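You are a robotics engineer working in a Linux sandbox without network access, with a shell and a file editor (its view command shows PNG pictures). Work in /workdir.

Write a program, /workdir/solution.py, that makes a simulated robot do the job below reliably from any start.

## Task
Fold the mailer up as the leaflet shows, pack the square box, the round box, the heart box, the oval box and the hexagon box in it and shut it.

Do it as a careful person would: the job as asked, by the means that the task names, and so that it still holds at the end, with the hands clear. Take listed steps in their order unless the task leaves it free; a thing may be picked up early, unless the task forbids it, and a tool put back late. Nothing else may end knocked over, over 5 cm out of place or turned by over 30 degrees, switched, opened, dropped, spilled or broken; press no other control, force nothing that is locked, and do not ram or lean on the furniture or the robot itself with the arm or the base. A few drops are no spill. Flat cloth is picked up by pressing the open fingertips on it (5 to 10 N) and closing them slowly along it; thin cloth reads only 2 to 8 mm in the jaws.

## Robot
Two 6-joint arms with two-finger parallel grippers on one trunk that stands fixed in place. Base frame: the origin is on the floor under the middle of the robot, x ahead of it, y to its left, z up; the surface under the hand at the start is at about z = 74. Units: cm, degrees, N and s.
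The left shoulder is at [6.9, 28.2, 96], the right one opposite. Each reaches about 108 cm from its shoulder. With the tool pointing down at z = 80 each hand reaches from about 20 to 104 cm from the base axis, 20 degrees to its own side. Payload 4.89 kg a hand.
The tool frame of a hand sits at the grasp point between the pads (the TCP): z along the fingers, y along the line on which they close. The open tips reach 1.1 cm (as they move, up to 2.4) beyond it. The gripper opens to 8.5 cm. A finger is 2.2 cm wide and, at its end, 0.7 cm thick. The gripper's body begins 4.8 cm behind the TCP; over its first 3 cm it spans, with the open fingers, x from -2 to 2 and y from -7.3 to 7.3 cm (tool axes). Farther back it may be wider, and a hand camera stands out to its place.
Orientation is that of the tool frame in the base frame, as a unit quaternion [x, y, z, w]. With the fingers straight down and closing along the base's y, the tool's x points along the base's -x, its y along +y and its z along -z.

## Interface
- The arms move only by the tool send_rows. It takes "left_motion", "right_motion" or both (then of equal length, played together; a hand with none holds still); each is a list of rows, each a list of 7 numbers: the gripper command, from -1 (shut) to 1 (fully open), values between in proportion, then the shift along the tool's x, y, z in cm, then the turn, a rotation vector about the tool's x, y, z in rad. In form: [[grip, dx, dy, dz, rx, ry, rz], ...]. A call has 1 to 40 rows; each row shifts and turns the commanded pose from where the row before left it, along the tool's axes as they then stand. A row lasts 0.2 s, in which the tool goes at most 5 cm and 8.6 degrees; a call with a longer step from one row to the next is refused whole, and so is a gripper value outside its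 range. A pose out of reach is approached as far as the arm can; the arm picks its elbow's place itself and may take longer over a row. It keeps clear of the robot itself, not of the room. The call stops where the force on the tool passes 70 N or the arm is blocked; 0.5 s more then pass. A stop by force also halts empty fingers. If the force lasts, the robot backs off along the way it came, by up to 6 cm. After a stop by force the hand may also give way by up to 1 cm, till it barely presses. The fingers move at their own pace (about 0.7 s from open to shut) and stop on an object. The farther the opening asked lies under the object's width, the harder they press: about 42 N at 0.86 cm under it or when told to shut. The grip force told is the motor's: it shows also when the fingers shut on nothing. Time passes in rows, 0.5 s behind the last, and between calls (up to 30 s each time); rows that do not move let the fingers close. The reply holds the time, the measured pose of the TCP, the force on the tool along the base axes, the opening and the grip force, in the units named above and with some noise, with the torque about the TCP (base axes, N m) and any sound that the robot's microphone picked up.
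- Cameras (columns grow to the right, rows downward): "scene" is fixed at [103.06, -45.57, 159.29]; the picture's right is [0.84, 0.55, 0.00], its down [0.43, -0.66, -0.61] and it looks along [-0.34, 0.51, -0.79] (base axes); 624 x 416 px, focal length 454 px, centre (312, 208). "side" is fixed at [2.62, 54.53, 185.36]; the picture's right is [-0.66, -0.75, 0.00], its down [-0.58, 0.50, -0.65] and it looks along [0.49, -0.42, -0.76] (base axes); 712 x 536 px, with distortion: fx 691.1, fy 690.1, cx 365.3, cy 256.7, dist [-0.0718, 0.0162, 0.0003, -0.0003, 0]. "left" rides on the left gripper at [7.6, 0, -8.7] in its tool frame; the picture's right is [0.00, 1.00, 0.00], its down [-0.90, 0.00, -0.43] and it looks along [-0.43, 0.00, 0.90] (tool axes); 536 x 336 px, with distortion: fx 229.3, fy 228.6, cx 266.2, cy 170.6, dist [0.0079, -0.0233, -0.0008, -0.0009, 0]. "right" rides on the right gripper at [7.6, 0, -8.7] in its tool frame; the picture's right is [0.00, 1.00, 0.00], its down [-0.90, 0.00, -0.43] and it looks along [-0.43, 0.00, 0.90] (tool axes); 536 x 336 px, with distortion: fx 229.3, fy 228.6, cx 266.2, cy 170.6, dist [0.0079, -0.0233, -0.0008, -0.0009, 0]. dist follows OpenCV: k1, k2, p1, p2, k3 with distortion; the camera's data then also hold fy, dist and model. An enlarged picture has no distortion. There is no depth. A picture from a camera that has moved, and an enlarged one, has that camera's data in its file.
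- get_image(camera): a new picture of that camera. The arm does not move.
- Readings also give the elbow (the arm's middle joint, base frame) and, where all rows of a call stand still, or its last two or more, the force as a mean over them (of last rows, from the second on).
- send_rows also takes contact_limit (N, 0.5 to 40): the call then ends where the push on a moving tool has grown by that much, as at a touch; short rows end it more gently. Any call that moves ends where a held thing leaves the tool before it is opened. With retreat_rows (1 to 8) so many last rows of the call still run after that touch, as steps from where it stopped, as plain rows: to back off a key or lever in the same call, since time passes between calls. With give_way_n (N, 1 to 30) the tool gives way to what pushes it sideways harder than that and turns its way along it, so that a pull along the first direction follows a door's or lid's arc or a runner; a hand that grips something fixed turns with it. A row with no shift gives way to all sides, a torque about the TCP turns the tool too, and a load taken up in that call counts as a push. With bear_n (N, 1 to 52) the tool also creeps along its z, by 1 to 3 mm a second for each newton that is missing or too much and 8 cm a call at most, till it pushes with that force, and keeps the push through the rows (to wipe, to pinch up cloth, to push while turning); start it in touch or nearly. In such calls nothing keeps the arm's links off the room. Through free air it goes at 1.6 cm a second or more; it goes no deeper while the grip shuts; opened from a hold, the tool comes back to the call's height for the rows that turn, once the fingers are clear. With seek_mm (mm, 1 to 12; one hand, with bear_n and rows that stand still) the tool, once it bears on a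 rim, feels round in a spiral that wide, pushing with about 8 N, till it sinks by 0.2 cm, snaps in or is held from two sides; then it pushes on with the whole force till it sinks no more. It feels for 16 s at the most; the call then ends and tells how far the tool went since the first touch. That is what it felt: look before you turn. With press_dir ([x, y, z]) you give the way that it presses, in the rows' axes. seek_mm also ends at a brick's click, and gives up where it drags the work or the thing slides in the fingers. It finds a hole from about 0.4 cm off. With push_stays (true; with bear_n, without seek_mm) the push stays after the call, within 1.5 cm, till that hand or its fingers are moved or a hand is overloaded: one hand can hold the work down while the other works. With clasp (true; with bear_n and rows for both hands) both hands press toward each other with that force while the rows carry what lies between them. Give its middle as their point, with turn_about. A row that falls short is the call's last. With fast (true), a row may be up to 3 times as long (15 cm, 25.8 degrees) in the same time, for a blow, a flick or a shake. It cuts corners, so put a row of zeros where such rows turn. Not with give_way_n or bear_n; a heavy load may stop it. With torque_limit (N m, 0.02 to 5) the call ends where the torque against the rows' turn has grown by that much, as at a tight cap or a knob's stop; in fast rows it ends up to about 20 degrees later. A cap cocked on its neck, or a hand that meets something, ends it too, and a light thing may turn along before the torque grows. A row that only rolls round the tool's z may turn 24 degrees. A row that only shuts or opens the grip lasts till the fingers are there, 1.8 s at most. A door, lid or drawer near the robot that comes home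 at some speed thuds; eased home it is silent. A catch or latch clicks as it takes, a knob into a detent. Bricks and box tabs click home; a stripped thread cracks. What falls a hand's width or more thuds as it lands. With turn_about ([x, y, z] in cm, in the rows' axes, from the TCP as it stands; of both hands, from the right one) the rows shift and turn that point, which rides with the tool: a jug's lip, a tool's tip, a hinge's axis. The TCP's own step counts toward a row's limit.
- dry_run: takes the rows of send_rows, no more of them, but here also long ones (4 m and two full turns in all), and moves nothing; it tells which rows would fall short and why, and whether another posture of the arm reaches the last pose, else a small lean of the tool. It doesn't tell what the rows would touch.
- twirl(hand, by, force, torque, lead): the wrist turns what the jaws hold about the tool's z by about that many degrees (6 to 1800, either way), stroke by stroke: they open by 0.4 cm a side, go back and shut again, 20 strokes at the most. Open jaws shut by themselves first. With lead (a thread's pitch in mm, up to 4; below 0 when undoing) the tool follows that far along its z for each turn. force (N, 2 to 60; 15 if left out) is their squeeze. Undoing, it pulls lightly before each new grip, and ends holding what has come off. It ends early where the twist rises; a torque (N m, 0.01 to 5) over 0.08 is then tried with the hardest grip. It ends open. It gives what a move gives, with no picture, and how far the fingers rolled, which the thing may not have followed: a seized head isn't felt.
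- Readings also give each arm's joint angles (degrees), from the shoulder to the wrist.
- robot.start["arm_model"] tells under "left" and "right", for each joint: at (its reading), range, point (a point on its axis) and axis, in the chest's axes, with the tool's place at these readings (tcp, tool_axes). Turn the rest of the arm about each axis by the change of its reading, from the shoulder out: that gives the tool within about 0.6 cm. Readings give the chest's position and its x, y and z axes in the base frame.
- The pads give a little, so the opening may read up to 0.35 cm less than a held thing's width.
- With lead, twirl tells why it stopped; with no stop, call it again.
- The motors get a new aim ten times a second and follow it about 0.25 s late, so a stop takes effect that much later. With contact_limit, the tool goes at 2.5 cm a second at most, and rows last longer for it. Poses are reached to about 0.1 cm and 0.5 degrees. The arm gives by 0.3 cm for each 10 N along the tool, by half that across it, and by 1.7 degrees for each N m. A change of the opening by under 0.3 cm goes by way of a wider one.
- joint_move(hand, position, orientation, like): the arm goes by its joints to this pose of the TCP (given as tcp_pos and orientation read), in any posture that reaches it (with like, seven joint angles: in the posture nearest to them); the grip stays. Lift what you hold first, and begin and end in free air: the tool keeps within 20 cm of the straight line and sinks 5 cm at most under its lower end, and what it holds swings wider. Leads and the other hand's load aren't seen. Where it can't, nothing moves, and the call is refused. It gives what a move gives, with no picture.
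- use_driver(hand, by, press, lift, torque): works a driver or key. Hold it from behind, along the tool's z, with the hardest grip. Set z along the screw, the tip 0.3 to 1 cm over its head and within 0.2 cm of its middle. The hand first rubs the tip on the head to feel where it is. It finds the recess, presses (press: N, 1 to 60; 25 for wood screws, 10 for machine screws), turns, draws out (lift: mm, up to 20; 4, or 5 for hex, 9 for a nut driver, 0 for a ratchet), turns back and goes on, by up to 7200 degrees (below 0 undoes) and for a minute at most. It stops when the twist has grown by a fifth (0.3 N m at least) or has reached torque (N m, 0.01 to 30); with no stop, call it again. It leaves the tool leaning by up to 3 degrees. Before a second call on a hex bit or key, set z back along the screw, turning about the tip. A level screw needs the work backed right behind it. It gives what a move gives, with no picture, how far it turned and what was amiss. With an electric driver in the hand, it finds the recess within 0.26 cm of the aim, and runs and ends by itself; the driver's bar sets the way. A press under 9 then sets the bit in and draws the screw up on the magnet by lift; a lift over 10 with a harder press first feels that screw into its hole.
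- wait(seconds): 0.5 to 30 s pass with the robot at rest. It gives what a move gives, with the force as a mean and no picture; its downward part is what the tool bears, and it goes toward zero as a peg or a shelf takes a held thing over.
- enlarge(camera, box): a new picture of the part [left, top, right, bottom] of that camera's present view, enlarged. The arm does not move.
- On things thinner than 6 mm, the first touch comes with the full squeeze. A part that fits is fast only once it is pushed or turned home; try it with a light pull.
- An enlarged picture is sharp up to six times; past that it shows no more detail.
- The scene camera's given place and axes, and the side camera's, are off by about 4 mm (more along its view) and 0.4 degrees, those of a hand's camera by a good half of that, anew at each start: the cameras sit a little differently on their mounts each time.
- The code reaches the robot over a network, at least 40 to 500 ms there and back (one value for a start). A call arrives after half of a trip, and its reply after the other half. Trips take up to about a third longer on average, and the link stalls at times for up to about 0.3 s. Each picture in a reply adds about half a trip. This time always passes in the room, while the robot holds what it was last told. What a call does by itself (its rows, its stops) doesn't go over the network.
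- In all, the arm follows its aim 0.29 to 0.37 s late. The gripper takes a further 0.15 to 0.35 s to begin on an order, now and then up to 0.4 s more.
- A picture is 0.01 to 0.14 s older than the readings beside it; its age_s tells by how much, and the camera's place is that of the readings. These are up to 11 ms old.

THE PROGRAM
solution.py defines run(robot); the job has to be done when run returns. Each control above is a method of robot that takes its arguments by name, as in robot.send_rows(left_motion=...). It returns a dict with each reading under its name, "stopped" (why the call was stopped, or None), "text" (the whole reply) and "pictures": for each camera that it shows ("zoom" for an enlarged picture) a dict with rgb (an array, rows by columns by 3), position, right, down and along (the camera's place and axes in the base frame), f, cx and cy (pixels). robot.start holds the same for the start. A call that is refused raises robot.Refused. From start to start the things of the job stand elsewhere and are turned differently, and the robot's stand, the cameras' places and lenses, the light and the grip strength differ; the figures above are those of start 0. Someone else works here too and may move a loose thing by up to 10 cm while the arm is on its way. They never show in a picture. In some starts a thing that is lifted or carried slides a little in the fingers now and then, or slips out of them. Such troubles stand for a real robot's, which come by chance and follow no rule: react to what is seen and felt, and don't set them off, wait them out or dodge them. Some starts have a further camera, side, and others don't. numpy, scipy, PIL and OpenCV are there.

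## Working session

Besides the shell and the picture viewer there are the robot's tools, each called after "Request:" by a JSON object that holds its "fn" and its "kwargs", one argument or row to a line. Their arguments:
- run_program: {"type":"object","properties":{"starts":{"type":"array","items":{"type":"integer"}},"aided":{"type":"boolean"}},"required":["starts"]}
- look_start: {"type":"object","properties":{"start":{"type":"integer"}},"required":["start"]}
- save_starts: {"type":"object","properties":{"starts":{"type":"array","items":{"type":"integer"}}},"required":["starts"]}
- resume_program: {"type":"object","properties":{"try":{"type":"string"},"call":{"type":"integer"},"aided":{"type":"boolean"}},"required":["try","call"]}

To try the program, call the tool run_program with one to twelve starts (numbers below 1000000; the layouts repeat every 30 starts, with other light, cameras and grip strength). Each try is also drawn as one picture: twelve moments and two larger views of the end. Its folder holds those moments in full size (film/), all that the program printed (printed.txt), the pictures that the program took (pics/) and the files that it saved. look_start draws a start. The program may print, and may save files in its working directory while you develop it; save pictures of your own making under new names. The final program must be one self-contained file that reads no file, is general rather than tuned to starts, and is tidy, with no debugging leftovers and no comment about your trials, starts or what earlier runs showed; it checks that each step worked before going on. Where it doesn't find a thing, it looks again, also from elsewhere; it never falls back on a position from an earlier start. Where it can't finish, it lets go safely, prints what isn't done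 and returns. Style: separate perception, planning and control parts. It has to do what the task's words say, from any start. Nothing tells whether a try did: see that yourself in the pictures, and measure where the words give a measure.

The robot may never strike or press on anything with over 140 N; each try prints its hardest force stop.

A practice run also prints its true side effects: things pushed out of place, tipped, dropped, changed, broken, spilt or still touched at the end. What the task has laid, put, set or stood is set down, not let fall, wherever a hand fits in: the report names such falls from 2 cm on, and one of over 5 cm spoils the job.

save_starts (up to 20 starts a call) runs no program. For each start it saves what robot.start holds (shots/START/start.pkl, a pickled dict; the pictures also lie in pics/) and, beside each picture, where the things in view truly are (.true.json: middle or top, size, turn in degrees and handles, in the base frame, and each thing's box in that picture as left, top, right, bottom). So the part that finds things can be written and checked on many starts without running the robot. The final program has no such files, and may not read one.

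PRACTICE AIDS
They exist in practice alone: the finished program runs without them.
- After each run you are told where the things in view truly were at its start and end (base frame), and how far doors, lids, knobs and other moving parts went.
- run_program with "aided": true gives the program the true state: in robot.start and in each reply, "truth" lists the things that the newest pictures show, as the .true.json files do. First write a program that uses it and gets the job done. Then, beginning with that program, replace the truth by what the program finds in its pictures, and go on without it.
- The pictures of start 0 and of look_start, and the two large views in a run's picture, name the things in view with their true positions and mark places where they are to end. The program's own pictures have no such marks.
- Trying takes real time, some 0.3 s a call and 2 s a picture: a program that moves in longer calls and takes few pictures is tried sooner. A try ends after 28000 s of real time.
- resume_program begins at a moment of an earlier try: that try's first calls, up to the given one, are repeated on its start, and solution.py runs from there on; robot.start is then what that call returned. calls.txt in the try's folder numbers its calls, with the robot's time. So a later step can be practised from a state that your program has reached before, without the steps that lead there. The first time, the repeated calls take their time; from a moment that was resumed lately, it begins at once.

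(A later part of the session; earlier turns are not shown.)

View /workdir/pics/starts0.png

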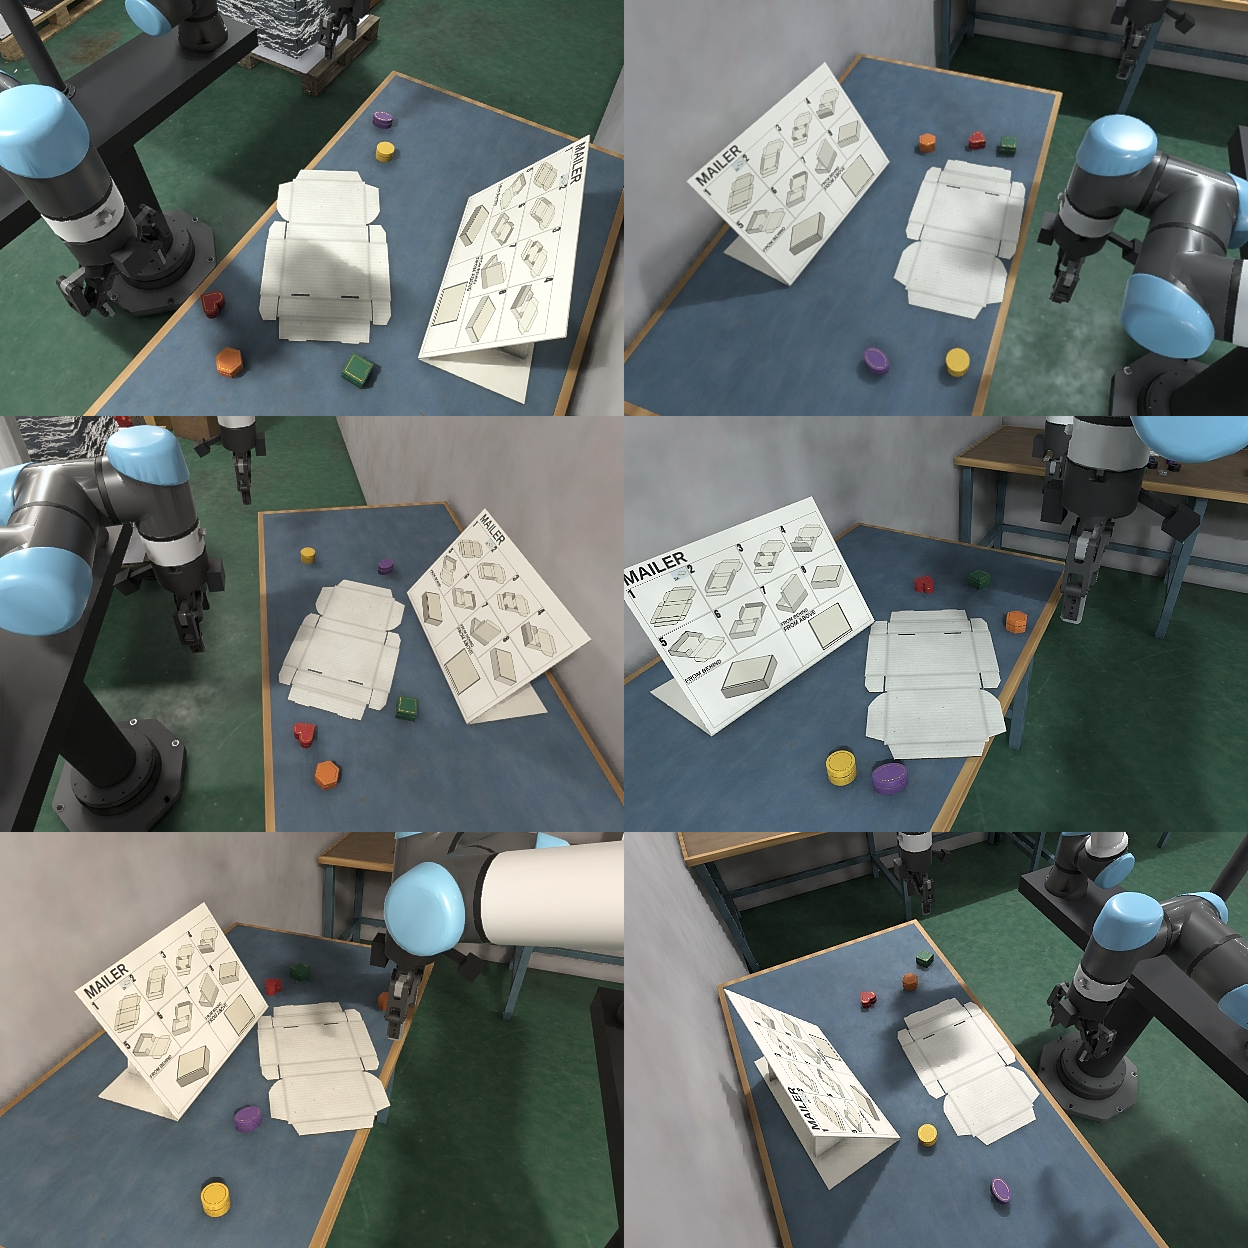

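View /workdir/pics/starts6.png

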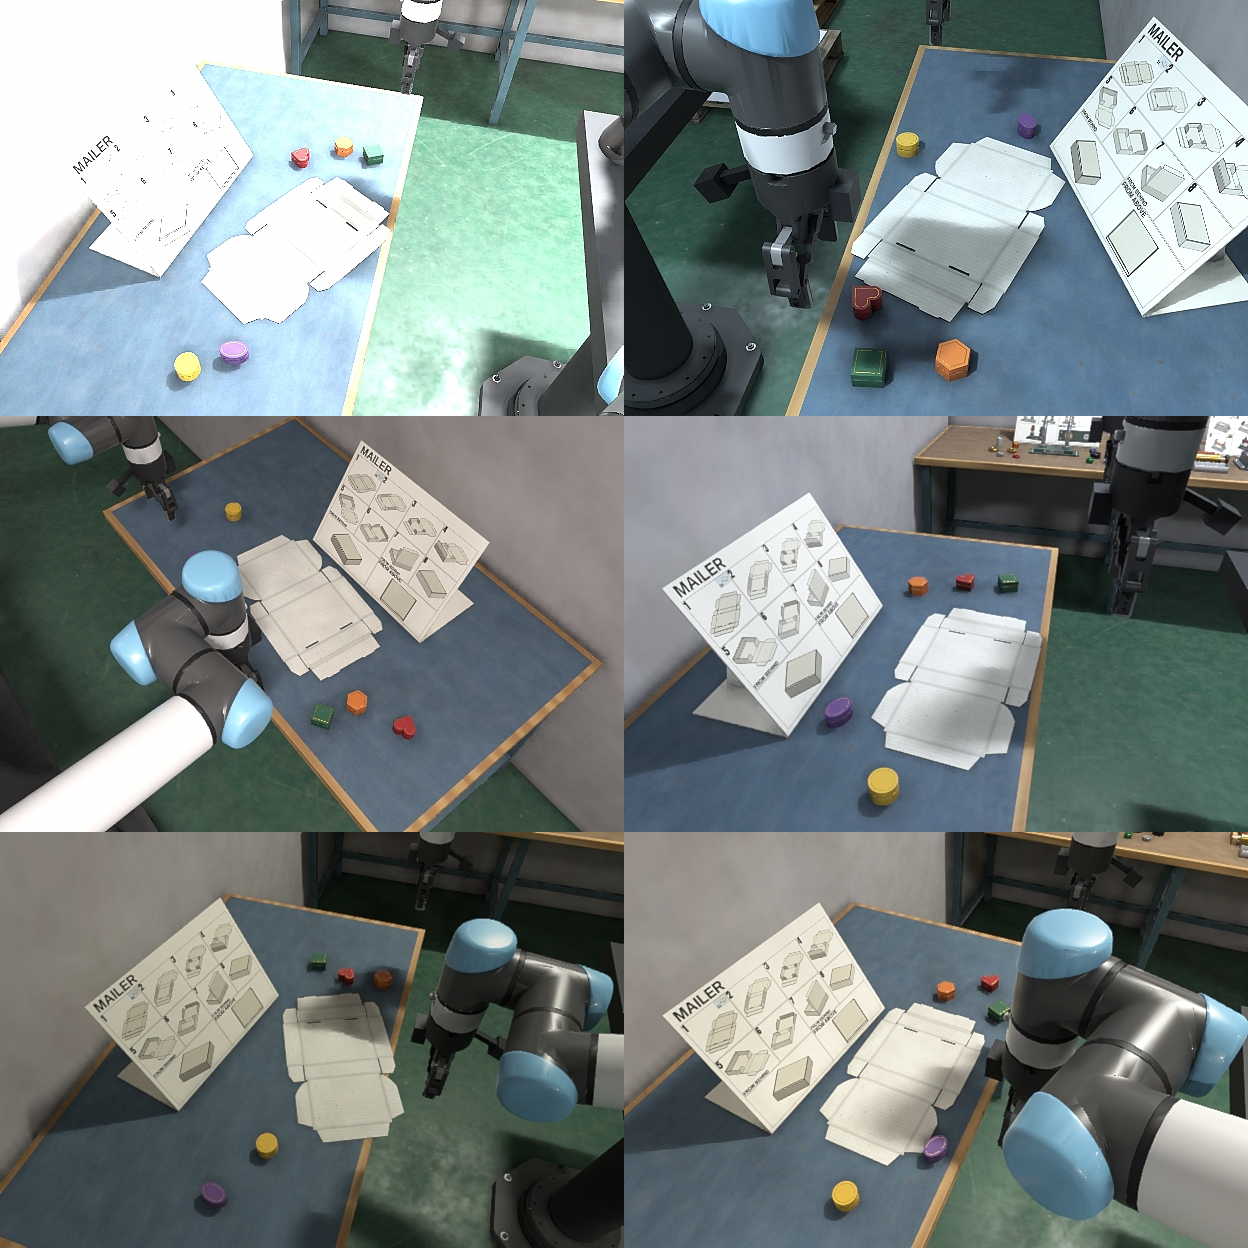

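View /workdir/pics/starts12.png

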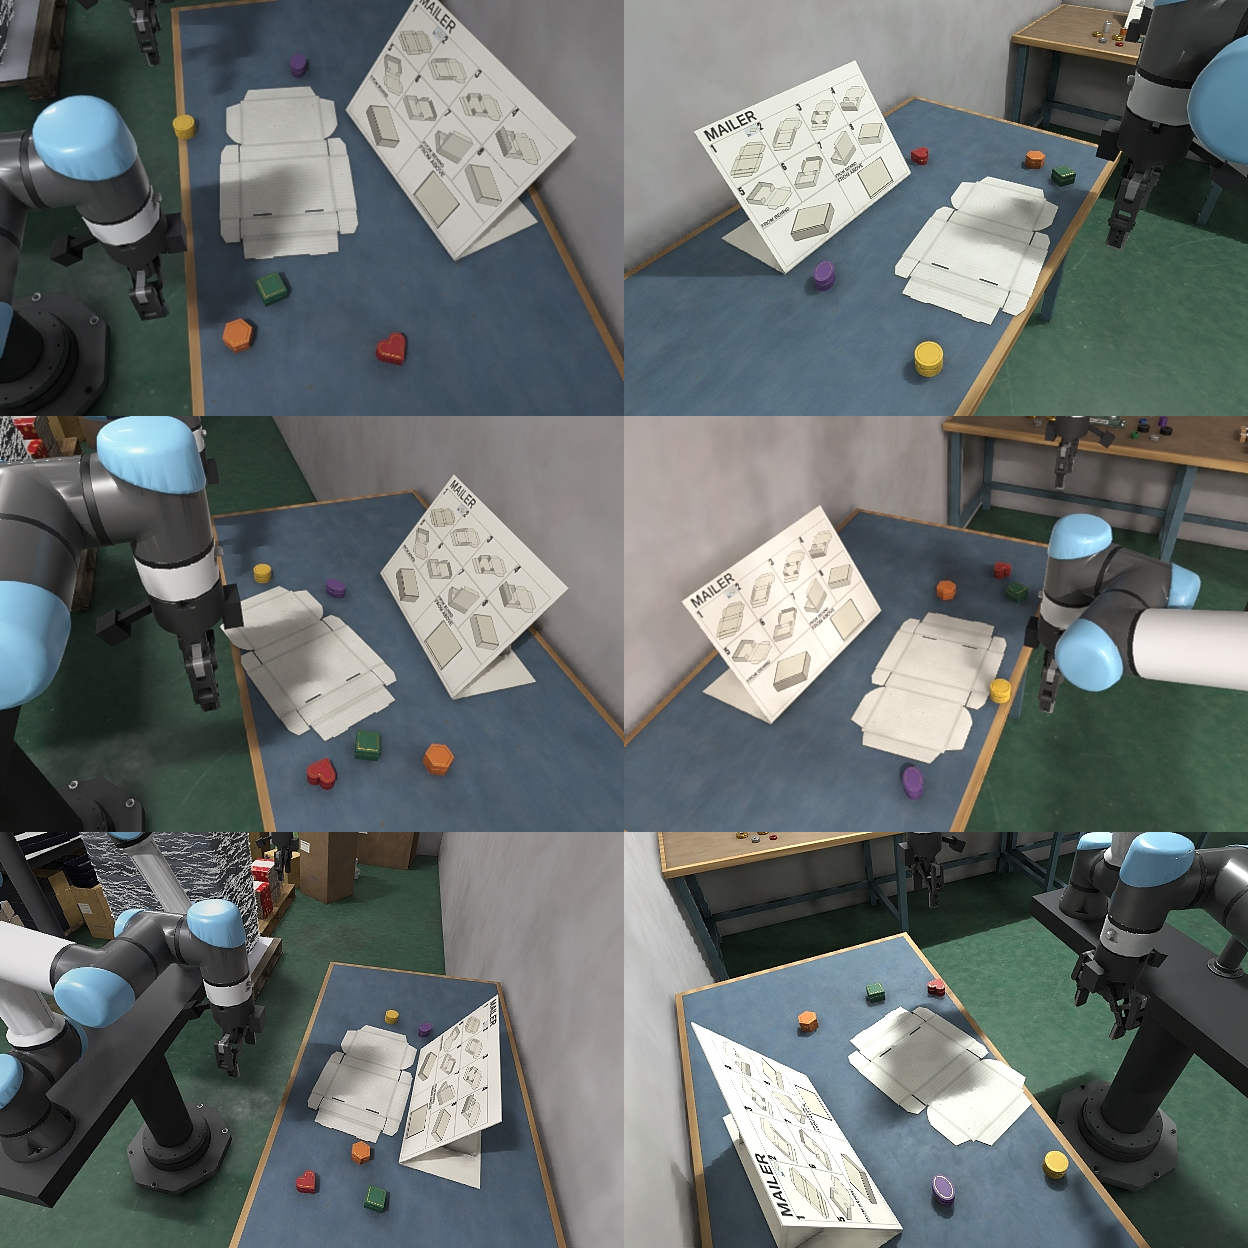

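```bash
cd /workdir; cat > solution.py <<'E'
import numpy as np
def run(robot):
    for c in [(50,190),(100,160),(143,137),(182,118),(75,228),(122,205),(167,178),(205,158),(125,260),(208,215)]:
        r=robot.enlarge(camera='scene', box=[c[0]-45,c[1]-30,c[0]+45,c[1]+30])
E
```

```text
(no output)
```

Request:
{"fn": "run_program", "kwargs": {
  "starts": [3]
}}

```text
start 3: the program ran to its end; ended at 5 s after 10 calls; force stops 0; side effects: none; picture: runs/003_start3/film.png
truly, at the start (base frame, cm): mailer middle [82.9, -5.0, 74.1], turned 27.0 degrees; square box middle [83.9, -36.0, 75.5], turned 158.0 degrees; mailer inside top [82.8, -4.8, 74.3], turned 27.0 degrees; round box middle [82.4, 28.8, 75.5], turned -147.0 degrees; heart box middle [95.5, -28.6, 75.3], turned 5.0 degrees; oval box middle [74.6, 27.3, 75.4], turned 38.0 degrees; hexagon box middle [69.6, -21.3, 75.5], turned 161.0 degrees; mailer left front ear middle [77.3, -18.5, 74.1], turned to -0.0 degrees (shut 90.0, open 0.0); mailer left side middle [72.9, -10.2, 74.1], turned to 0.0 degrees (shut 90.0, open 0.0); mailer left lid wing middle [65.4, 6.4, 74.1], turned to 0.0 degrees (shut 90.0, open 0.0); mailer wall top middle [88.3, -15.3, 74.1], turned to -0.0 degrees (shut 90.0, open 0.0); mailer inner wall middle [89.3, -17.4, 74.1], turned to 0.0 degrees (shut 90.0, open 0.0); mailer front wall middle [87.2, -13.2, 74.1], turned to -0.0 degrees (shut 90.0, open 0.0); mailer left back ear middle [68.8, -2.0, 74.1], turned to 0.0 degrees (shut 90.0, open 0.0); mailer lid flap middle [70.9, 18.2, 74.1], turned to 0.0 degrees (shut 90.0, open 0.0); mailer lid middle [74.7, 10.9, 74.1], turned to -0.0 degrees (shut 90.0, open 0.0)
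truly, at the end (base frame, cm): mailer middle [82.9, -5.0, 74.1], turned 27.0 degrees; square box middle [83.9, -36.0, 75.5], turned 158.0 degrees; mailer inside top [82.8, -4.8, 74.3], turned 27.0 degrees; round box middle [82.4, 28.8, 75.5], turned -147.0 degrees; heart box middle [95.5, -28.6, 75.3], turned 5.0 degrees; oval box middle [74.6, 27.3, 75.4], turned 38.0 degrees; hexagon box middle [69.6, -21.3, 75.5], turned 161.0 degrees; mailer left front ear middle [77.3, -18.5, 74.1], turned to -0.0 degrees (shut 90.0, open 0.0); mailer left side middle [72.9, -10.2, 74.1], turned to 0.0 degrees (shut 90.0, open 0.0); mailer left lid wing middle [65.4, 6.4, 74.1], turned to 0.0 degrees (shut 90.0, open 0.0); mailer wall top middle [88.3, -15.3, 74.1], turned to -0.0 degrees (shut 90.0, open 0.0); mailer inner wall middle [89.3, -17.4, 74.1], turned to 0.0 degrees (shut 90.0, open 0.0); mailer front wall middle [87.2, -13.2, 74.1], turned to -0.0 degrees (shut 90.0, open 0.0); mailer left back ear middle [68.8, -2.0, 74.1], turned to 0.0 degrees (shut 90.0, open 0.0); mailer lid flap middle [70.9, 18.2, 74.1], turned to 0.0 degrees (shut 90.0, open 0.0); mailer lid middle [74.7, 10.9, 74.1], turned to -0.0 degrees (shut 90.0, open 0.0)
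truly, parts that move: mailer left front ear turns from 90 (shut) to 0 (open) degrees: -0 at the start, -0 to -0 on the way, -0 at the end; mailer left side turns from 90 (shut) to 0 (open) degrees: 0 at the start, 0 to 0 on the way, 0 at the end; mailer left lid wing turns from 90 (shut) to 0 (open) degrees: 0 at the start, 0 to 0 on the way, 0 at the end; mailer wall top turns from 90 (shut) to 0 (open) degrees: -0 at the start, -0 to -0 on the way, -0 at the end; mailer inner wall turns from 90 (shut) to 0 (open) degrees: 0 at the start, 0 to 0 on the way, 0 at the end; mailer front wall turns from 90 (shut) to 0 (open) degrees: -0 at the start, -0 to -0 on the way, -0 at the end; mailer left back ear turns from 90 (shut) to 0 (open) degrees: 0 at the start, 0 to 0 on the way, 0 at the end; mailer lid flap turns from 90 (shut) to 0 (open) degrees: 0 at the start, 0 to 0 on the way, 0 at the end
```

```bash
cd /workdir; cat > mont.py <<'E'
import sys, cv2, numpy as np
# mont.py out cols width files...
out,cols,w=sys.argv[1],int(sys.argv[2]),int(sys.argv[3])
ims=[]
for f in sys.argv[4:]:
    im=cv2.imread(f); im=cv2.resize(im,(w,int(w*im.shape[0]/im.shape[1])),interpolation=cv2.INTER_AREA)
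    cv2.putText(im,f.split('/')[-1][:-4],(3,14),0,0.5,(0,255,255),1); ims.append(im)
h=max(i.shape[0] for i in ims)
ims=[np.pad(i,((0,h-i.shape[0]),(0,0),(0,0))) for i in ims]
while len(ims)%cols: ims.append(np.zeros_like(ims[0]))
cv2.imwrite(out,np.vstack([np.hstack(ims[j:j+cols]) for j in range(0,len(ims),cols)]))
E
python3 mont.py pics/m.png 2 624 runs/003_start3/pics/00[1-6]_zoom.png; python3 mont.py pics/m2.png 2 624 runs/003_start3/pics/00[7-9]_zoom.png runs/003_start3/pics/010_zoom.png
```

```text
(no output)
```

View /workdir/pics/m.png

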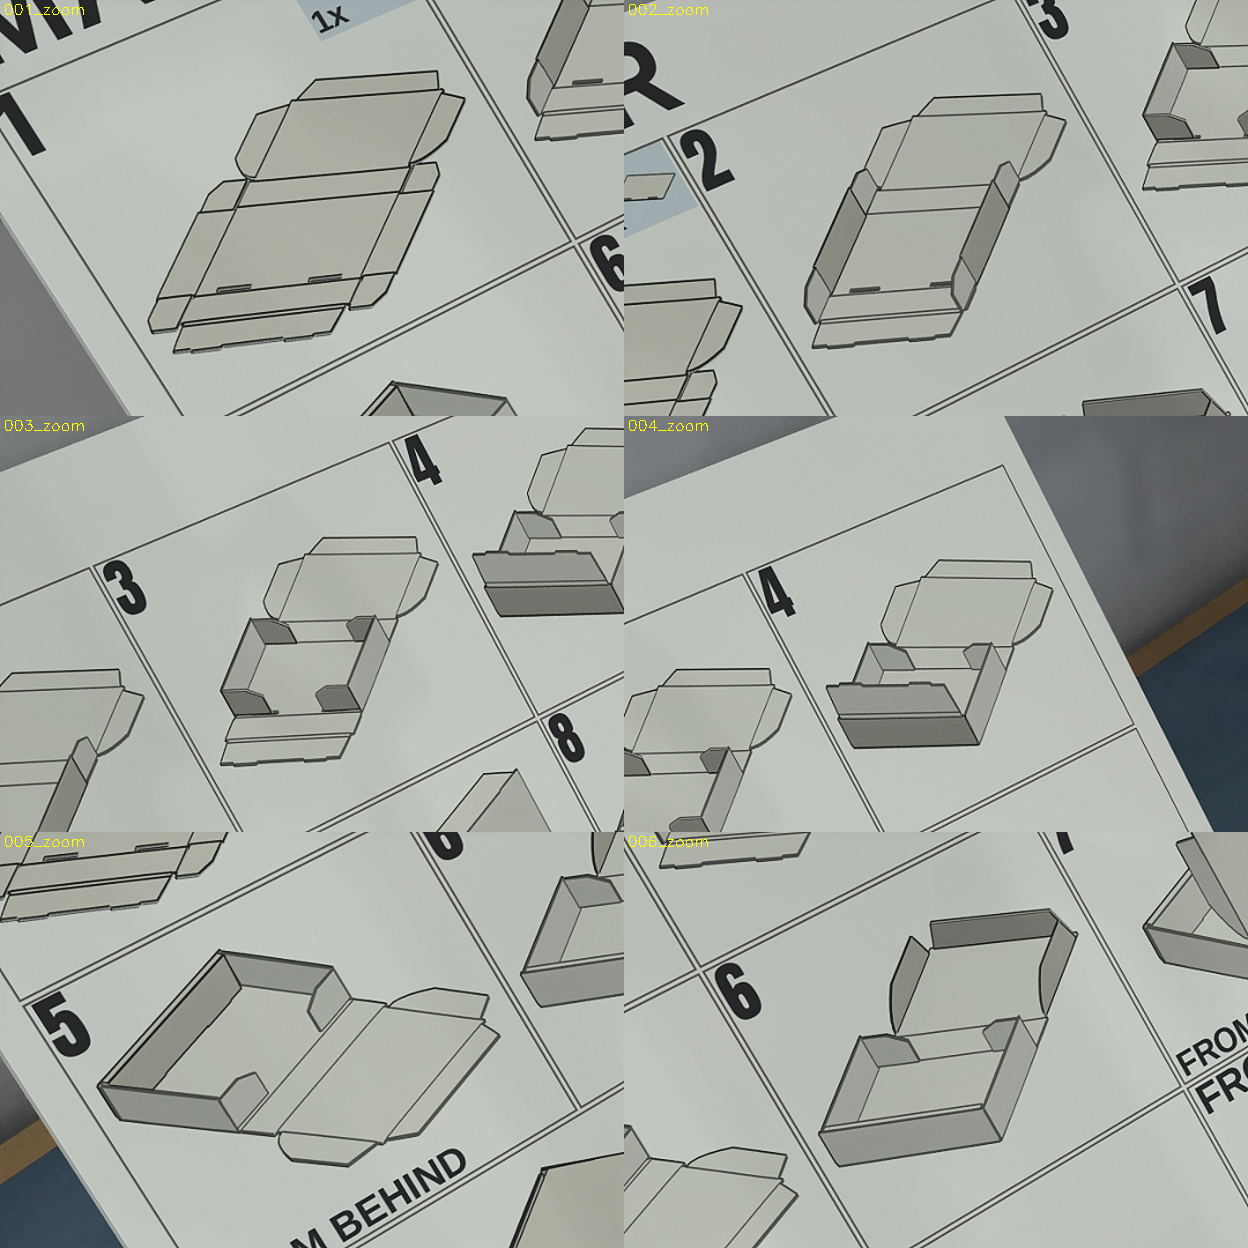

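View /workdir/pics/m2.png

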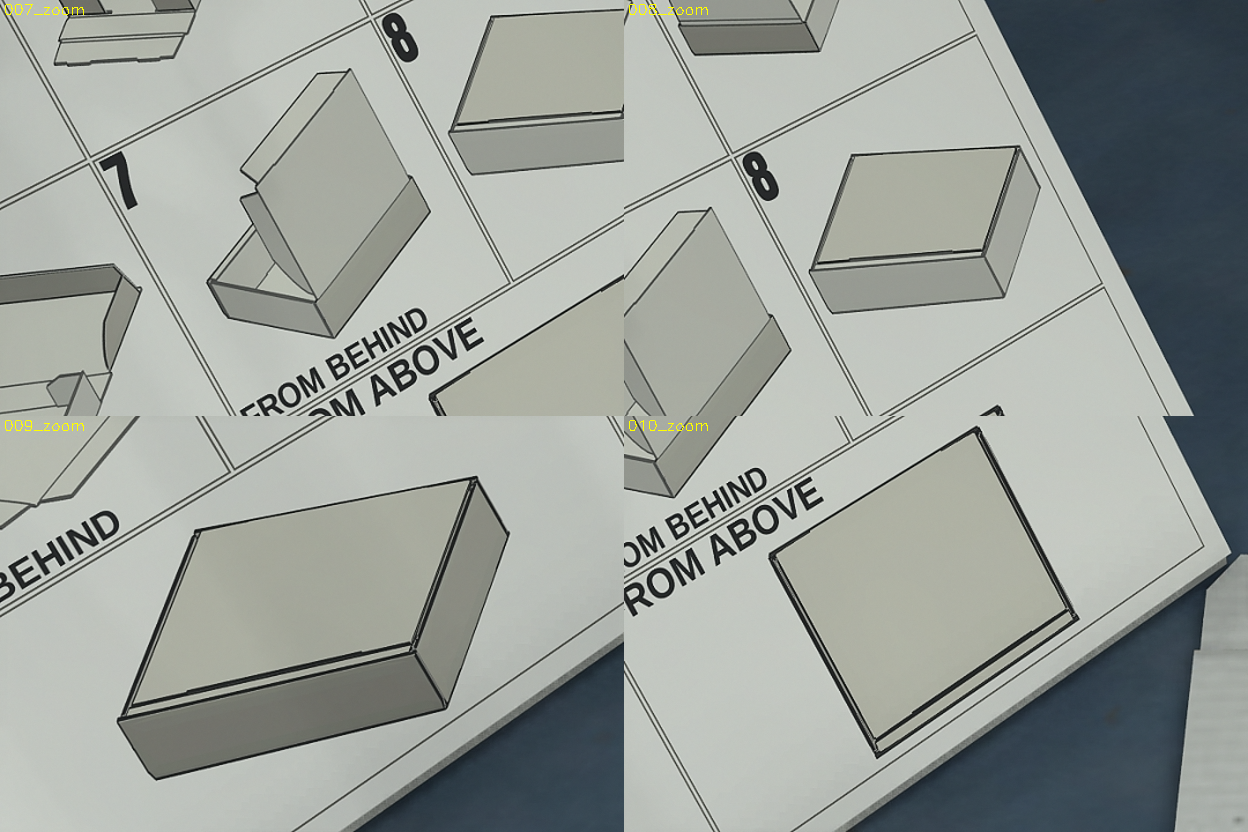

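```bash
cd /workdir; cat > tmp1.py <<'E'
import pickle, json, glob, numpy as np, cv2, collections
from scipy.optimize import least_squares
D=collections.defaultdict(list)
for i in range(20):
    T={}
    for f in glob.glob(f'shots/{i}/pics/*.true.json'):
        for t in json.load(open(f))['things']: T[t['name']]=t
    m=T['mailer']; c=np.array(m['centre'][:2])
    d=np.array(T['mailer lid flap']['centre'][:2])-np.array(T['mailer inner wall']['centre'][:2]); a=np.arctan2(d[1],d[0])-np.pi/2
    R=np.array([[np.cos(a),-np.sin(a)],[np.sin(a),np.cos(a)]])
    for n,t in T.items():
        if 'pivot' in t:
            D[n].append(np.r_[(np.array(t['centre'][:2])-c)@R,(np.array(t['pivot'][:2])-c)@R,t['pivot'][2],np.array(t['axis'][:2])@R, (np.array(t['handles'][0][:2])-c)@R if 'handles' in t else [0,0]])
        if n=='mailer inside': D[n].append((np.array(t['top'][:2])-c)@R)
    print(i,round(np.degrees(a),1),[(n.split()[0],np.round((np.array(t['centre'][:2])-c)@R,1).tolist()) for n,t in T.items() if n.endswith('box')])
np.set_printoptions(precision=2,suppress=True,linewidth=200)
for n,v in D.items(): print(n,len(v),np.mean(v,0),np.std(v,0).max().round(2))
s=pickle.load(open('shots/0/start.pkl','rb')); print(s.keys()); print({k:v for k,v in s['pictures']['left'].items() if k!='rgb'})
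E
python3 tmp1.py; python3 -c "
import importlib
for m in 'numpy scipy cv2 PIL matplotlib mujoco numba torch skimage sklearn pybullet'.split():
    try: print(m, importlib.import_module(m).__version__)
    except Exception as e: print(m,'no')
"; which gcc g++ cc
```

```text
0 30.5 [('square', [6.1, -21.6]), ('round', [14.0, 33.8]), ('heart', [-22.7, -9.6]), ('oval', [13.9, 45.9]), ('hexagon', [-17.1, -21.3])]
numpy 2.3.5
scipy 1.16.1
cv2 4.12.0
PIL 12.3.0
matplotlib no
mujoco 3.10.0
numba no
torch no
skimage no
sklearn no
pybullet noTraceback (most recent call last):
  File "/workdir/tmp1.py", line 9, in <module>
    d=np.array(T['mailer lid flap']['centre'][:2])-np.array(T['mailer inner wall']['centre'][:2]); a=np.arctan2(d[1],d[0])-np.pi/2
                                                            ~^^^^^^^^^^^^^^^^^^^^^
KeyError: 'mailer inner wall'
which: no gcc in (/usr/local/sbin:/usr/local/bin:/usr/sbin:/usr/bin:/sbin:/bin)
which: no g++ in (/usr/local/sbin:/usr/local/bin:/usr/sbin:/usr/bin:/sbin:/bin)
which: no cc in (/usr/local/sbin:/usr/local/bin:/usr/sbin:/usr/bin:/sbin:/bin)
```

```bash
cd /workdir; sed -i "s/d=np.array(T\['mailer lid flap'\].*/a=np.radians(m['yaw'])/" tmp1.py; python3 tmp1.py
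```

```text
0 31.0 [('square', [5.9, -21.6]), ('round', [14.3, 33.7]), ('heart', [-22.8, -9.4]), ('oval', [14.3, 45.8]), ('hexagon', [-17.2, -21.1])]
1 4.0 [('square', [-6.3, -23.9]), ('round', [-5.9, 37.9]), ('heart', [2.0, -23.7]), ('oval', [9.1, 41.5]), ('hexagon', [15.5, -19.3])]
2 -24.0 [('square', [17.6, -10.5]), ('round', [-20.3, 33.8]), ('heart', [-1.6, -22.9]), ('oval', [3.8, 36.2]), ('hexagon', [5.1, -30.4])]
3 27.0 [('square', [-13.2, -28.1]), ('round', [14.9, 30.3]), ('heart', [0.5, -26.7]), ('oval', [7.3, 32.5]), ('hexagon', [-19.3, -8.5])]
4 30.0 [('square', [-0.4, -30.9]), ('round', [22.5, 40.2]), ('heart', [8.3, -24.8]), ('oval', [16.6, 23.4]), ('hexagon', [-21.1, -12.3])]
5 0.0 [('square', [-7.5, -34.0]), ('round', [18.5, 19.6]), ('heart', [15.5, -27.1]), ('oval', [10.1, 38.1]), ('hexagon', [1.1, -26.9])]
6 -30.0 [('square', [6.8, -27.5]), ('round', [-7.2, 41.6]), ('heart', [19.6, -13.3]), ('oval', [-11.0, 33.5]), ('hexagon', [14.3, -24.3])]
7 -21.0 [('square', [3.0, -28.5]), ('round', [-18.6, 16.1]), ('heart', [-4.3, -19.4]), ('oval', [-0.8, 34.1]), ('hexagon', [12.3, -22.0])]
8 -6.0 [('square', [-13.6, -23.9]), ('round', [-0.5, 41.7]), ('heart', [0.6, -35.7]), ('oval', [-17.4, 31.0]), ('hexagon', [-5.3, -25.4])]
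9 -4.0 [('square', [-1.4, -29.3]), ('round', [3.6, 35.6]), ('heart', [8.5, -26.2]), ('oval', [17.2, 24.4]), ('hexagon', [19.5, -20.5])]
10 24.0 [('square', [0.9, -29.1]), ('round', [18.9, 27.9]), ('heart', [-6.6, -22.5]), ('oval', [29.6, 37.1]), ('hexagon', [-16.1, -19.3])]
11 0.0 [('square', [-13.3, -20.3]), ('round', [-3.4, 36.7]), ('heart', [-7.6, -29.9]), ('oval', [-14.2, 21.6]), ('hexagon', [2.2, -22.1])]
12 -5.0 [('square', [-4.0, -22.8]), ('round', [-20.6, 16.7]), ('heart', [15.3, -35.8]), ('oval', [5.0, 33.8]), ('hexagon', [-9.8, -30.9])]
13 -172.0 [('square', [10.8, 34.1]), ('round', [1.8, -27.1]), ('heart', [-26.2, 28.3]), ('oval', [-23.5, -18.7]), ('hexagon', [2.5, 38.7])]
14 19.0 [('square', [-3.2, -21.4]), ('round', [5.5, 33.2]), ('heart', [-13.0, -21.1]), ('oval', [18.0, 17.8]), ('hexagon', [5.5, -30.6])]
15 2.0 [('square', [-11.0, -29.6]), ('round', [-15.5, 6.1]), ('heart', [-4.4, -38.9]), ('oval', [-6.0, 33.7]), ('hexagon', [6.7, -24.7])]
16 -10.0 [('square', [12.5, -30.3]), ('round', [0.4, 34.0]), ('heart', [-3.1, -33.1]), ('oval', [12.5, 31.8]), ('hexagon', [6.0, -20.7])]
17 21.0 [('square', [-7.2, -23.8]), ('round', [2.7, 39.7]), ('heart', [-20.7, -13.4]), ('oval', [21.1, 27.3]), ('hexagon', [12.0, -27.9])]
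18 -7.0 [('square', [18.0, -21.3]), ('round', [-15.8, 32.1]), ('heart', [-2.6, -27.3]), ('oval', [-3.2, 46.5]), ('hexagon', [10.1, -25.4])]
19 -5.0 [('square', [-3.7, -26.6]), ('round', [5.2, 32.8]), ('heart', [17.7, -24.7]), ('oval', [-14.2, 29.6]), ('hexagon', [27.9, -22.9])]
mailer inside 20 [0.01 0.18] 0.04
mailer lid flap 17 [ 0.05 26.19  0.05 24.58 74.1   1.   -0.    0.05 27.07] 0.16
mailer left front ear 18 [-11.19  -9.37 -11.28  -6.79  74.1   -1.     0.   -10.35 -11.32] 0.07
mailer lid 18 [ 0.03 17.94  0.01 11.27 74.1   1.   -0.    0.    0.  ] 0.1
mailer right lid wing 9 [10.26 18.17  8.73 17.91 74.1  -0.   -1.   11.24 19.07] 0.13
mailer left lid wing 17 [-10.21  18.22  -8.67  17.95  74.1    0.     1.   -11.18  19.12] 0.11
mailer left side 18 [-11.22   0.03  -9.14   0.02  74.1    0.     1.     0.     0.  ] 0.07
mailer inner wall 17 [ -0.02 -13.95  -0.02 -11.92  74.1   -1.     0.    -0.02 -15.16] 0.07
mailer wall top 13 [ -0.01 -11.61   0.   -11.24  74.1   -1.     0.     0.     0.  ] 0.06
mailer front wall 12 [-0.   -9.22 -0.01 -7.16 74.1  -1.    0.    0.    0.  ] 0.06
mailer left back ear 16 [-11.17   9.17 -11.27   6.85  74.1    1.    -0.   -10.32  10.89] 0.08
mailer back wall 11 [ 0.03  9.24  0.02  7.19 74.1   1.   -0.    0.    0.  ] 0.08
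mailer right back ear 4 [11.21  9.12 11.31  6.78 74.1   1.   -0.   10.81 10.83] 0.1
mailer right front ear 2 [ 11.14  -9.4   11.23  -6.87  74.1   -1.     0.    10.72 -11.38] 0.06
mailer right side 2 [11.2  -0.03  9.16 -0.06 74.1  -0.   -1.    0.    0.  ] 0.03
dict_keys(['stopped', 'text', 't', 'left_tcp_pos', 'left_orientation', 'left_wrist_force', 'left_moment', 'left_opening', 'left_gripper_force', 'left_joint angles', 'left_elbow', 'right_tcp_pos', 'right_orientation', 'right_wrist_force', 'right_moment', 'right_opening', 'right_gripper_force', 'right_joint angles', 'right_elbow', 'chest position', 'chest axes', 'pictures', 'arm_model'])
{'position': array([ 52.17,  32.24, 110.1 ]), 'right': array([ 0.,  1., -0.]), 'down': array([0.9 , 0.  , 0.43]), 'along': array([ 0.43, -0.  , -0.9 ]), 'f': 229.3, 'cx': 266.2, 'cy': 170.6, 'fy': 228.6, 'dist': array([ 0.01, -0.02, -0.  , -0.  ,  0.  ]), 'model': 'radial', 'age_s': 0.043}
```

```bash
cd /workdir; cat runs/002_start0/pics/003_zoom.json; cat > tmp2.py <<'E'
import json, numpy as np, cv2
c=json.load(open('runs/002_start0/pics/003_zoom.json')); im=cv2.imread('runs/002_start0/pics/003_zoom.png')
a=np.radians(30.6); R=np.array([[np.cos(a),-np.sin(a)],[np.sin(a),np.cos(a)]])
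S=24
u,v=np.meshgrid(np.arange(-16,16,1/S),np.arange(30,-19,-1/S))
P=np.stack([u,v],-1)@R.T+[78.9,-3.2]; P=np.dstack([P,np.full(u.shape,74.3)])-c['position']
z=P@c['along']; x=P@c['right']/z*c['f']+c['cx']; y=P@c['down']/z*c['f']+c['cy']
o=cv2.remap(im,x.astype('f4')-.5,y.astype('f4')-.5,cv2.INTER_CUBIC)
for k in range(-16,17,2): cv2.line(o,((k+16)*S,0),((k+16)*S,12),(0,255,255)); cv2.putText(o,str(k),((k+16)*S-8,26),0,.4,(0,255,255))
for k in range(-18,30,2): cv2.line(o,(0,(30-k)*S),(12,(30-k)*S),(0,255,255)); cv2.putText(o,str(k),(14,(30-k)*S+4),0,.4,(0,255,255))
cv2.imwrite('pics/m.png',o)
E
python3 tmp2.py
```

```text
{"position": [103.06, -45.57, 159.29], "right": [0.8367, 0.5477, 0.0], "down": [0.4327, -0.6611, -0.6129], "along": [-0.3357, 0.5128, -0.7901], "f": 944.7, "cx": 285.0, "cy": 99.8, "age_s": 0.075}
```

View /workdir/pics/m.png

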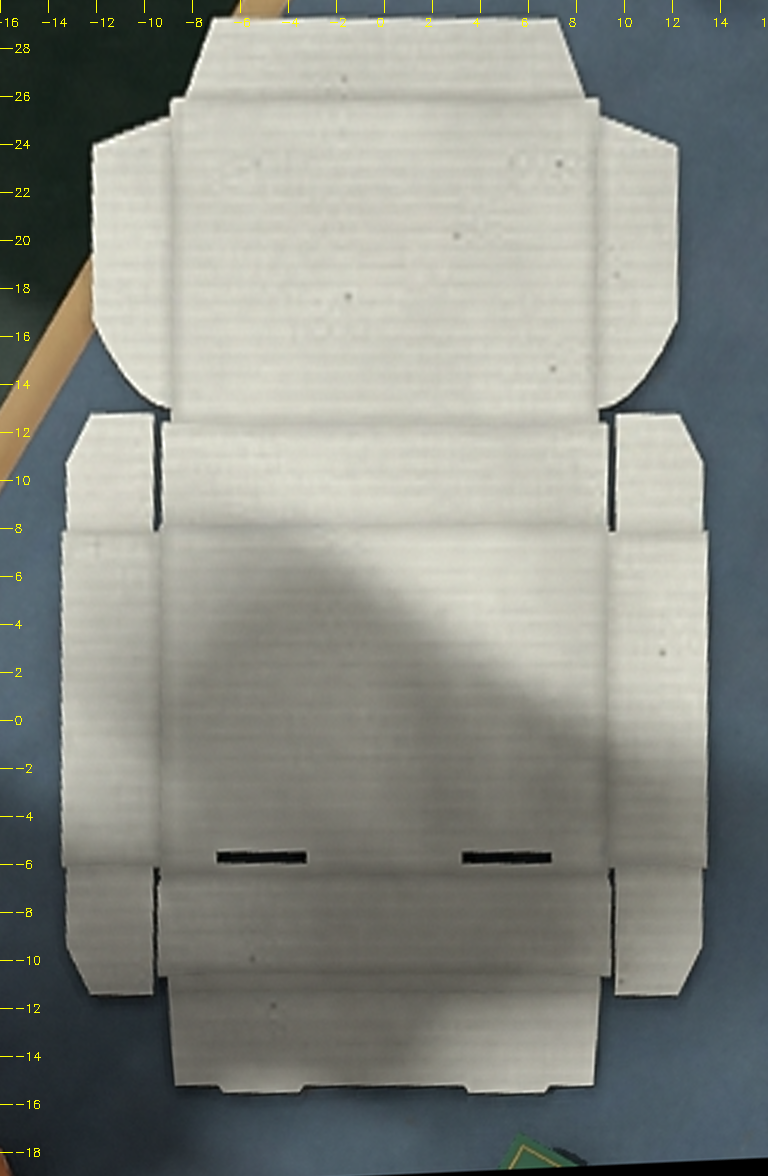

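```bash
mkdir -p /workdir/dev; cd /workdir; cat > dev/lib0.py <<'E'
import time
import numpy as np, cv2
from scipy.spatial.transform import Rotation as Rot
np.set_printoptions(precision=2,suppress=True,linewidth=200)
def rot(axis,deg):
    a=np.array(axis,float); return Rot.from_rotvec(a/np.linalg.norm(a)*np.radians(deg)).as_matrix()
X,Y,Z=np.eye(3)
DOWN=np.diag([-1.,1,-1])
class Arms:
    def __init__(s,robot):
        s.r=robot; s.last=robot.start; s.p={}; s.R={}; s.g={}; s.n=0
        for h in('left','right'):
            s.sync(h); s.g[h]=float(np.clip(s.last[h+'_opening']/4.25-1,-1,1))
    def meas(s,h): return np.array(s.last[h+'_tcp_pos']),Rot.from_quat(s.last[h+'_orientation']).as_matrix()
    def sync(s,h): s.p[h],s.R[h]=s.meas(h)
    def F(s,h): return np.array(s.last[h+'_wrist_force'])
    def dense(s,h,way,step,turn):
        out=[]; p,R,g=s.p[h],s.R[h],s.g[h]
        for w in way:
            p1=p if w[0] is None else np.array(w[0],float); R1=R if len(w)<2 or w[1] is None else w[1]; g=g if len(w)<3 or w[2] is None else w[2]
            rv=Rot.from_matrix(R.T@R1).as_rotvec()
            n=max(1,int(np.ceil(max(np.linalg.norm(p1-p)/step,np.degrees(np.linalg.norm(rv))/turn)-1e-6)))
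            for i in range(1,n+1): out.append((p+(p1-p)*i/n,R@Rot.from_rotvec(rv*i/n).as_matrix(),g))
            p,R=p1,R1
        return out
    def go(s,left=None,right=None,step=4.,turn=8.,say=True,**kw):
        P={h:s.dense(h,w,step,turn) for h,w in(('left',left),('right',right)) if w}
        n=max(map(len,P.values()))
        for h in P: P[h]+= [P[h][-1]]*(n-len(P[h]))
        for k in range(0,n,40):
            a={}
            for h in P:
                rows=[]
                for p,R,g in P[h][k:k+40]:
                    rows.append([float(g),*map(float,s.R[h].T@(p-s.p[h])),*map(float,Rot.from_matrix(s.R[h].T@R).as_rotvec())])
                    s.p[h],s.R[h],s.g[h]=p,R,g
                a[h+'_motion']=rows
            t=time.time(); s.last=s.r.send_rows(**a,**kw); s.n+=1
            if say:
                for h in P:
                    p,R=s.meas(h)
                    print(f"[{s.n}] t={s.last['t']:.1f} rt={time.time()-t:.1f} {h} p={p} err={p-s.p[h]} rerr={np.degrees(Rot.from_matrix(R@s.R[h].T).as_rotvec())} F={s.F(h)} open={s.last[h+'_opening']} stop={s.last['stopped']}", [l for l in s.last['text'].split('\n') if not l.startswith(('left_','right_','t:','chest'))])
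            if s.last['stopped']:
                for h in P: s.sync(h)
                break
        return s.last
    def pic(s,cam):
        s.n+=1; r=s.r.get_image(camera=cam); s.truth=r.get('truth'); return r['pictures'][cam]
    def zoom(s,cam,P,half=15):
        c=s.cams[cam]; d=np.array(P)-c['position']; z=d@c['along']; u=d@c['right']/z*c['f']+c['cx']; v=d@c['down']/z*c['f']+c['cy']; k=half/z*c['f']
        H,W=c['rgb'].shape[:2]
        s.n+=1; r=s.r.enlarge(camera=cam,box=[max(0,int(u-k)),max(0,int(v-k*.67)),min(W,int(u+k)),min(H,int(v+k*.67))]); s.truth=r.get('truth'); return r['pictures']['zoom']
    def angles(s,truth=None):
        T=truth or s.truth or []
        print('   ',{t['name'][7:]:t['now'] for t in T if 'now' in t},[(t['centre'],t['yaw'],t['tilt']) for t in T if t['name']=='mailer'])
E
cat > dev/e1.py <<'E'
def run(robot):
    A=Arms(robot); A.cams=robot.start['pictures']
    m=[t for t in robot.start['truth'] if t['name']=='mailer'][0]
    c=np.array(m['centre']); c[2]=74; M=rot(Z,m['yaw'])
    W=lambda x,y,z: c+M@[x,y,z]
    r=A.go(left=[(W(0,14,22),M@DOWN)]); print(r.keys(), list(r['pictures'])); print(r['text'])
    A.pic('left'); A.angles()
    A.go(left=[(W(0,-4,18),M@DOWN)]); A.pic('left'); A.angles()
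    A.go(left=[(W(0,2,4),M@DOWN,-1)]); A.pic('left')
    A.go(left=[(W(0,2,0),)],step=.3,contact_limit=3)
    A.go(left=[(None,)]*3)
    for i in range(5):
        A.go(left=[(A.p['left']-[0,0,.2],),(None,),(None,)])
    A.zoom('scene',W(0,2,10),20)
    A.zoom('scene',W(0,2,3),7)
    A.go(right=[(W(14,-4,8),M@DOWN,-1)])
    A.pic('scene'); A.angles()
    print(A.last['text'])
E
cat dev/lib0.py dev/e1.py > solution.py
```

```text
(no output)
```

Request:
{"fn": "run_program", "kwargs": {
  "starts": [5],
  "aided": true
}}

```text
start 5: the program ran to its end; ended at 21 s after 17 calls; force stops 0; side effects: mailer is still touched; picture: runs/004_start5/film.png
truly, at the start (base frame, cm): mailer middle [73.7, -2.5, 74.1], turned 0.0 degrees; square box middle [66.2, -36.5, 75.5], turned -59.0 degrees; mailer inside top [73.7, -2.3, 74.3], turned 0.0 degrees; round box middle [92.2, 17.1, 75.5], turned 73.0 degrees; heart box middle [89.2, -29.6, 75.3], turned 21.0 degrees; oval box middle [83.8, 35.6, 75.4], turned -90.0 degrees; hexagon box middle [74.8, -29.4, 75.5], turned 115.0 degrees; mailer left lid wing middle [63.5, 15.7, 74.1], turned to 0.0 degrees (shut 90.0, open 0.0); mailer lid flap middle [73.7, 23.7, 74.1], turned to 0.0 degrees (shut 90.0, open 0.0); mailer lid middle [73.7, 15.5, 74.1], turned to 0.0 degrees (shut 90.0, open 0.0); mailer left back ear middle [62.5, 6.7, 74.1], turned to 0.0 degrees (shut 90.0, open 0.0); mailer inner wall middle [73.7, -16.4, 74.1], turned to 0.0 degrees (shut 90.0, open 0.0); mailer wall top middle [73.7, -14.1, 74.1], turned to -0.0 degrees (shut 90.0, open 0.0); mailer back wall middle [73.7, 6.8, 74.1], turned to -0.0 degrees (shut 90.0, open 0.0); mailer front wall middle [73.7, -11.7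, 74.1], turned to -0.0 degrees (shut 90.0, open 0.0); mailer left front ear middle [62.5, -11.8, 74.1], turned to -0.0 degrees (shut 90.0, open 0.0)
truly, at the end (base frame, cm): mailer middle [73.8, -2.5, 74.1], turned 0.0 degrees; square box middle [66.2, -36.5, 75.5], turned -59.0 degrees; mailer inside top [73.8, -2.3, 74.3], turned 0.0 degrees; round box middle [92.2, 17.1, 75.5], turned 73.0 degrees; heart box middle [89.2, -29.6, 75.3], turned 21.0 degrees; oval box middle [83.8, 35.6, 75.4], turned -90.0 degrees; hexagon box middle [74.8, -29.4, 75.5], turned 115.0 degrees; mailer back wall middle [73.8, 6.7, 74.1], turned to 0.1 degrees (shut 90.0, open 0.0); mailer right side middle [85.0, -2.5, 74.1], turned to 0.0 degrees (shut 90.0, open 0.0); mailer right front ear middle [84.9, -11.9, 74.2], turned to -0.0 degrees (shut 90.0, open 0.0); mailer front wall middle [73.7, -11.7, 74.1], turned to -0.0 degrees (shut 90.0, open 0.0); mailer left side middle [62.5, -2.5, 74.1], turned to 0.1 degrees (shut 90.0, open 0.0); mailer left back ear middle [62.6, 6.7, 74.1], turned to 0.1 degrees (shut 90.0, open 0.0); mailer right back ear middle [85.0, 6.6, 74.1], turned to 0.1 degrees (shut 90.0, open 0.0); mailer wall top middle [73.7, -14.1, 74.2], turned to -0.0 degrees (shut 90.0, open 0.0); mailer lid middle [73.8, 15.4, 74.2], turned to -0.0 degrees (shut 90.0, open 0.0)
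truly, parts that move: mailer left lid wing turns from 90 (shut) to 0 (open) degrees: 0 at the start, 0 to 0 on the way, 0 at the end; mailer lid flap turns from 90 (shut) to 0 (open) degrees: 0 at the start, 0 to 0 on the way, 0 at the end; mailer lid turns from 90 (shut) to 0 (open) degrees: 0 at the start, 0 to 0 on the way, -0 at the end; mailer left back ear turns from 90 (shut) to 0 (open) degrees: 0 at the start, 0 to 0.1 on the way, 0.1 at the end; mailer inner wall turns from 90 (shut) to 0 (open) degrees: 0 at the start, 0 to 0 on the way, -0 at the end; mailer wall top turns from 90 (shut) to 0 (open) degrees: -0 at the start, -0 to -0 on the way, -0 at the end; mailer back wall turns from 90 (shut) to 0 (open) degrees: -0 at the start, -0 to 0.1 on the way, 0.1 at the end; mailer front wall turns from 90 (shut) to 0 (open) degrees: -0 at the start, -0 to -0 on the way, -0 at the end
hanged by as much as was asked; the commanded pose now lies on the row's line, as far along as the tool got"]
[8] t=9.9 rt=1.1 left p=[73.66 -0.46 76.67] err=[-0.09  0.07  0.  ] rerr=[-0.   -0.11  0.  ] F=[-0.3 -0.7  0.5] open=0.0 stop=None ["left joints allow a turn about the tool's z of: [190.0, -150.0]"]
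[9] t=11.3 rt=0.9 left p=[73.66 -0.46 76.65] err=[-0.09  0.07  0.18] rerr=[-0.   -0.11  0.  ] F=[-0.6  0.7  4. ] open=0.0 stop=None ["left joints allow a turn about the tool's z of: [190.0, -150.0]"]
[10] t=12.7 rt=1.2 left p=[73.66 -0.46 76.65] err=[-0.09  0.07  0.38] rerr=[-0.   -0.11  0.  ] F=[-2.7  1.6  7.5] open=0.0 stop=None ["left joints allow a turn about the tool's z of: [190.0, -150.0]"]
[11] t=14.1 rt=1.1 left p=[73.73 -0.51 76.66] err=[-0.02  0.02  0.59] rerr=[ 0.11 -0.    0.  ] F=[-3.6  2.3 10. ] open=0.0 stop=None ["left joints allow a turn about the tool's z of: [190.0, -150.0]"]
[12] t=15.6 rt=1.0 left p=[73.73 -0.52 76.65] err=[-0.02  0.01  0.78] rerr=[-0.   -0.11  0.  ] F=[-5.   2.2 15.9] open=0.0 stop=None ["left joints allow a turn about the tool's z of: [190.0, -150.0]"]
[13] t=16.9 rt=0.9 left p=[73.74 -0.52 76.64] err=[-0.01  0.01  0.97] rerr=[-0.   -0.11  0.  ] F=[-5.1  3.6 19.8] open=0.0 stop=None ["left joints allow a turn about the tool's z of: [190.0, -150.0]"]
[16] t=21.1 rt=2.7 right p=[87.43 -6.54 82.08] err=[-0.27 -0.04  0.08] rerr=[-0.23  0.11 -0.11] F=[ 0.7 -0.3 -0.7] open=0.0 stop=None ["right joints allow a turn about the tool's z of: [160.0, -190.0]"]
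    {'back wall': 0.1, 'right side': 0.0, 'right front ear': -0.0, 'front wall': -0.0, 'left side': 0.1, 'left back ear': 0.1, 'right back ear': 0.1, 'wall top': -0.0, 'lid': -0.0} [([73.8, -2.5, 74.1], 0.0, 0)]
t: 21.1
left_tcp_pos: [73.75, -0.52, 76.64]
left_orientation: [0.0, 1.0, -0.002, 0.002]
left_wrist_force: [-4.5, 2.4, 18.6]
left_moment: [0.06, 0.14, 0.03]
left_opening: 0.0
left_gripper_force: 31.3
left_joint angles: [22.4, 55.0, 0.0, 65.0, 120.2, 89.9, 22.4]
left_elbow: [37.77, 28.11, 120.51]
right_tcp_pos: [87.43, -6.54, 82.08]
right_orientation: [0.001, 1.0, -0.002, -0.001]
right_wrist_force: [0.7, -0.3, -0.7]
right_moment: [0.0, 0.0, 0.0]
right_opening: 0.0
right_gripper_force: 31.5
right_joint angles: [14.9, 67.3, 0.0, 31.8, 98.9, 90.1, 15.0]
right_elbow: [43.67, -31.37, 112.37]
right joints allow a turn about the tool's z of: [160.0, -190.0]
chest position: [-0.05, 0.03, 96.02]
chest axes: [[1.0, 0.0, 0.0006], [0.0, 1.0, -0.0001], [-0.0006, 0.0001, 1.0]]
```

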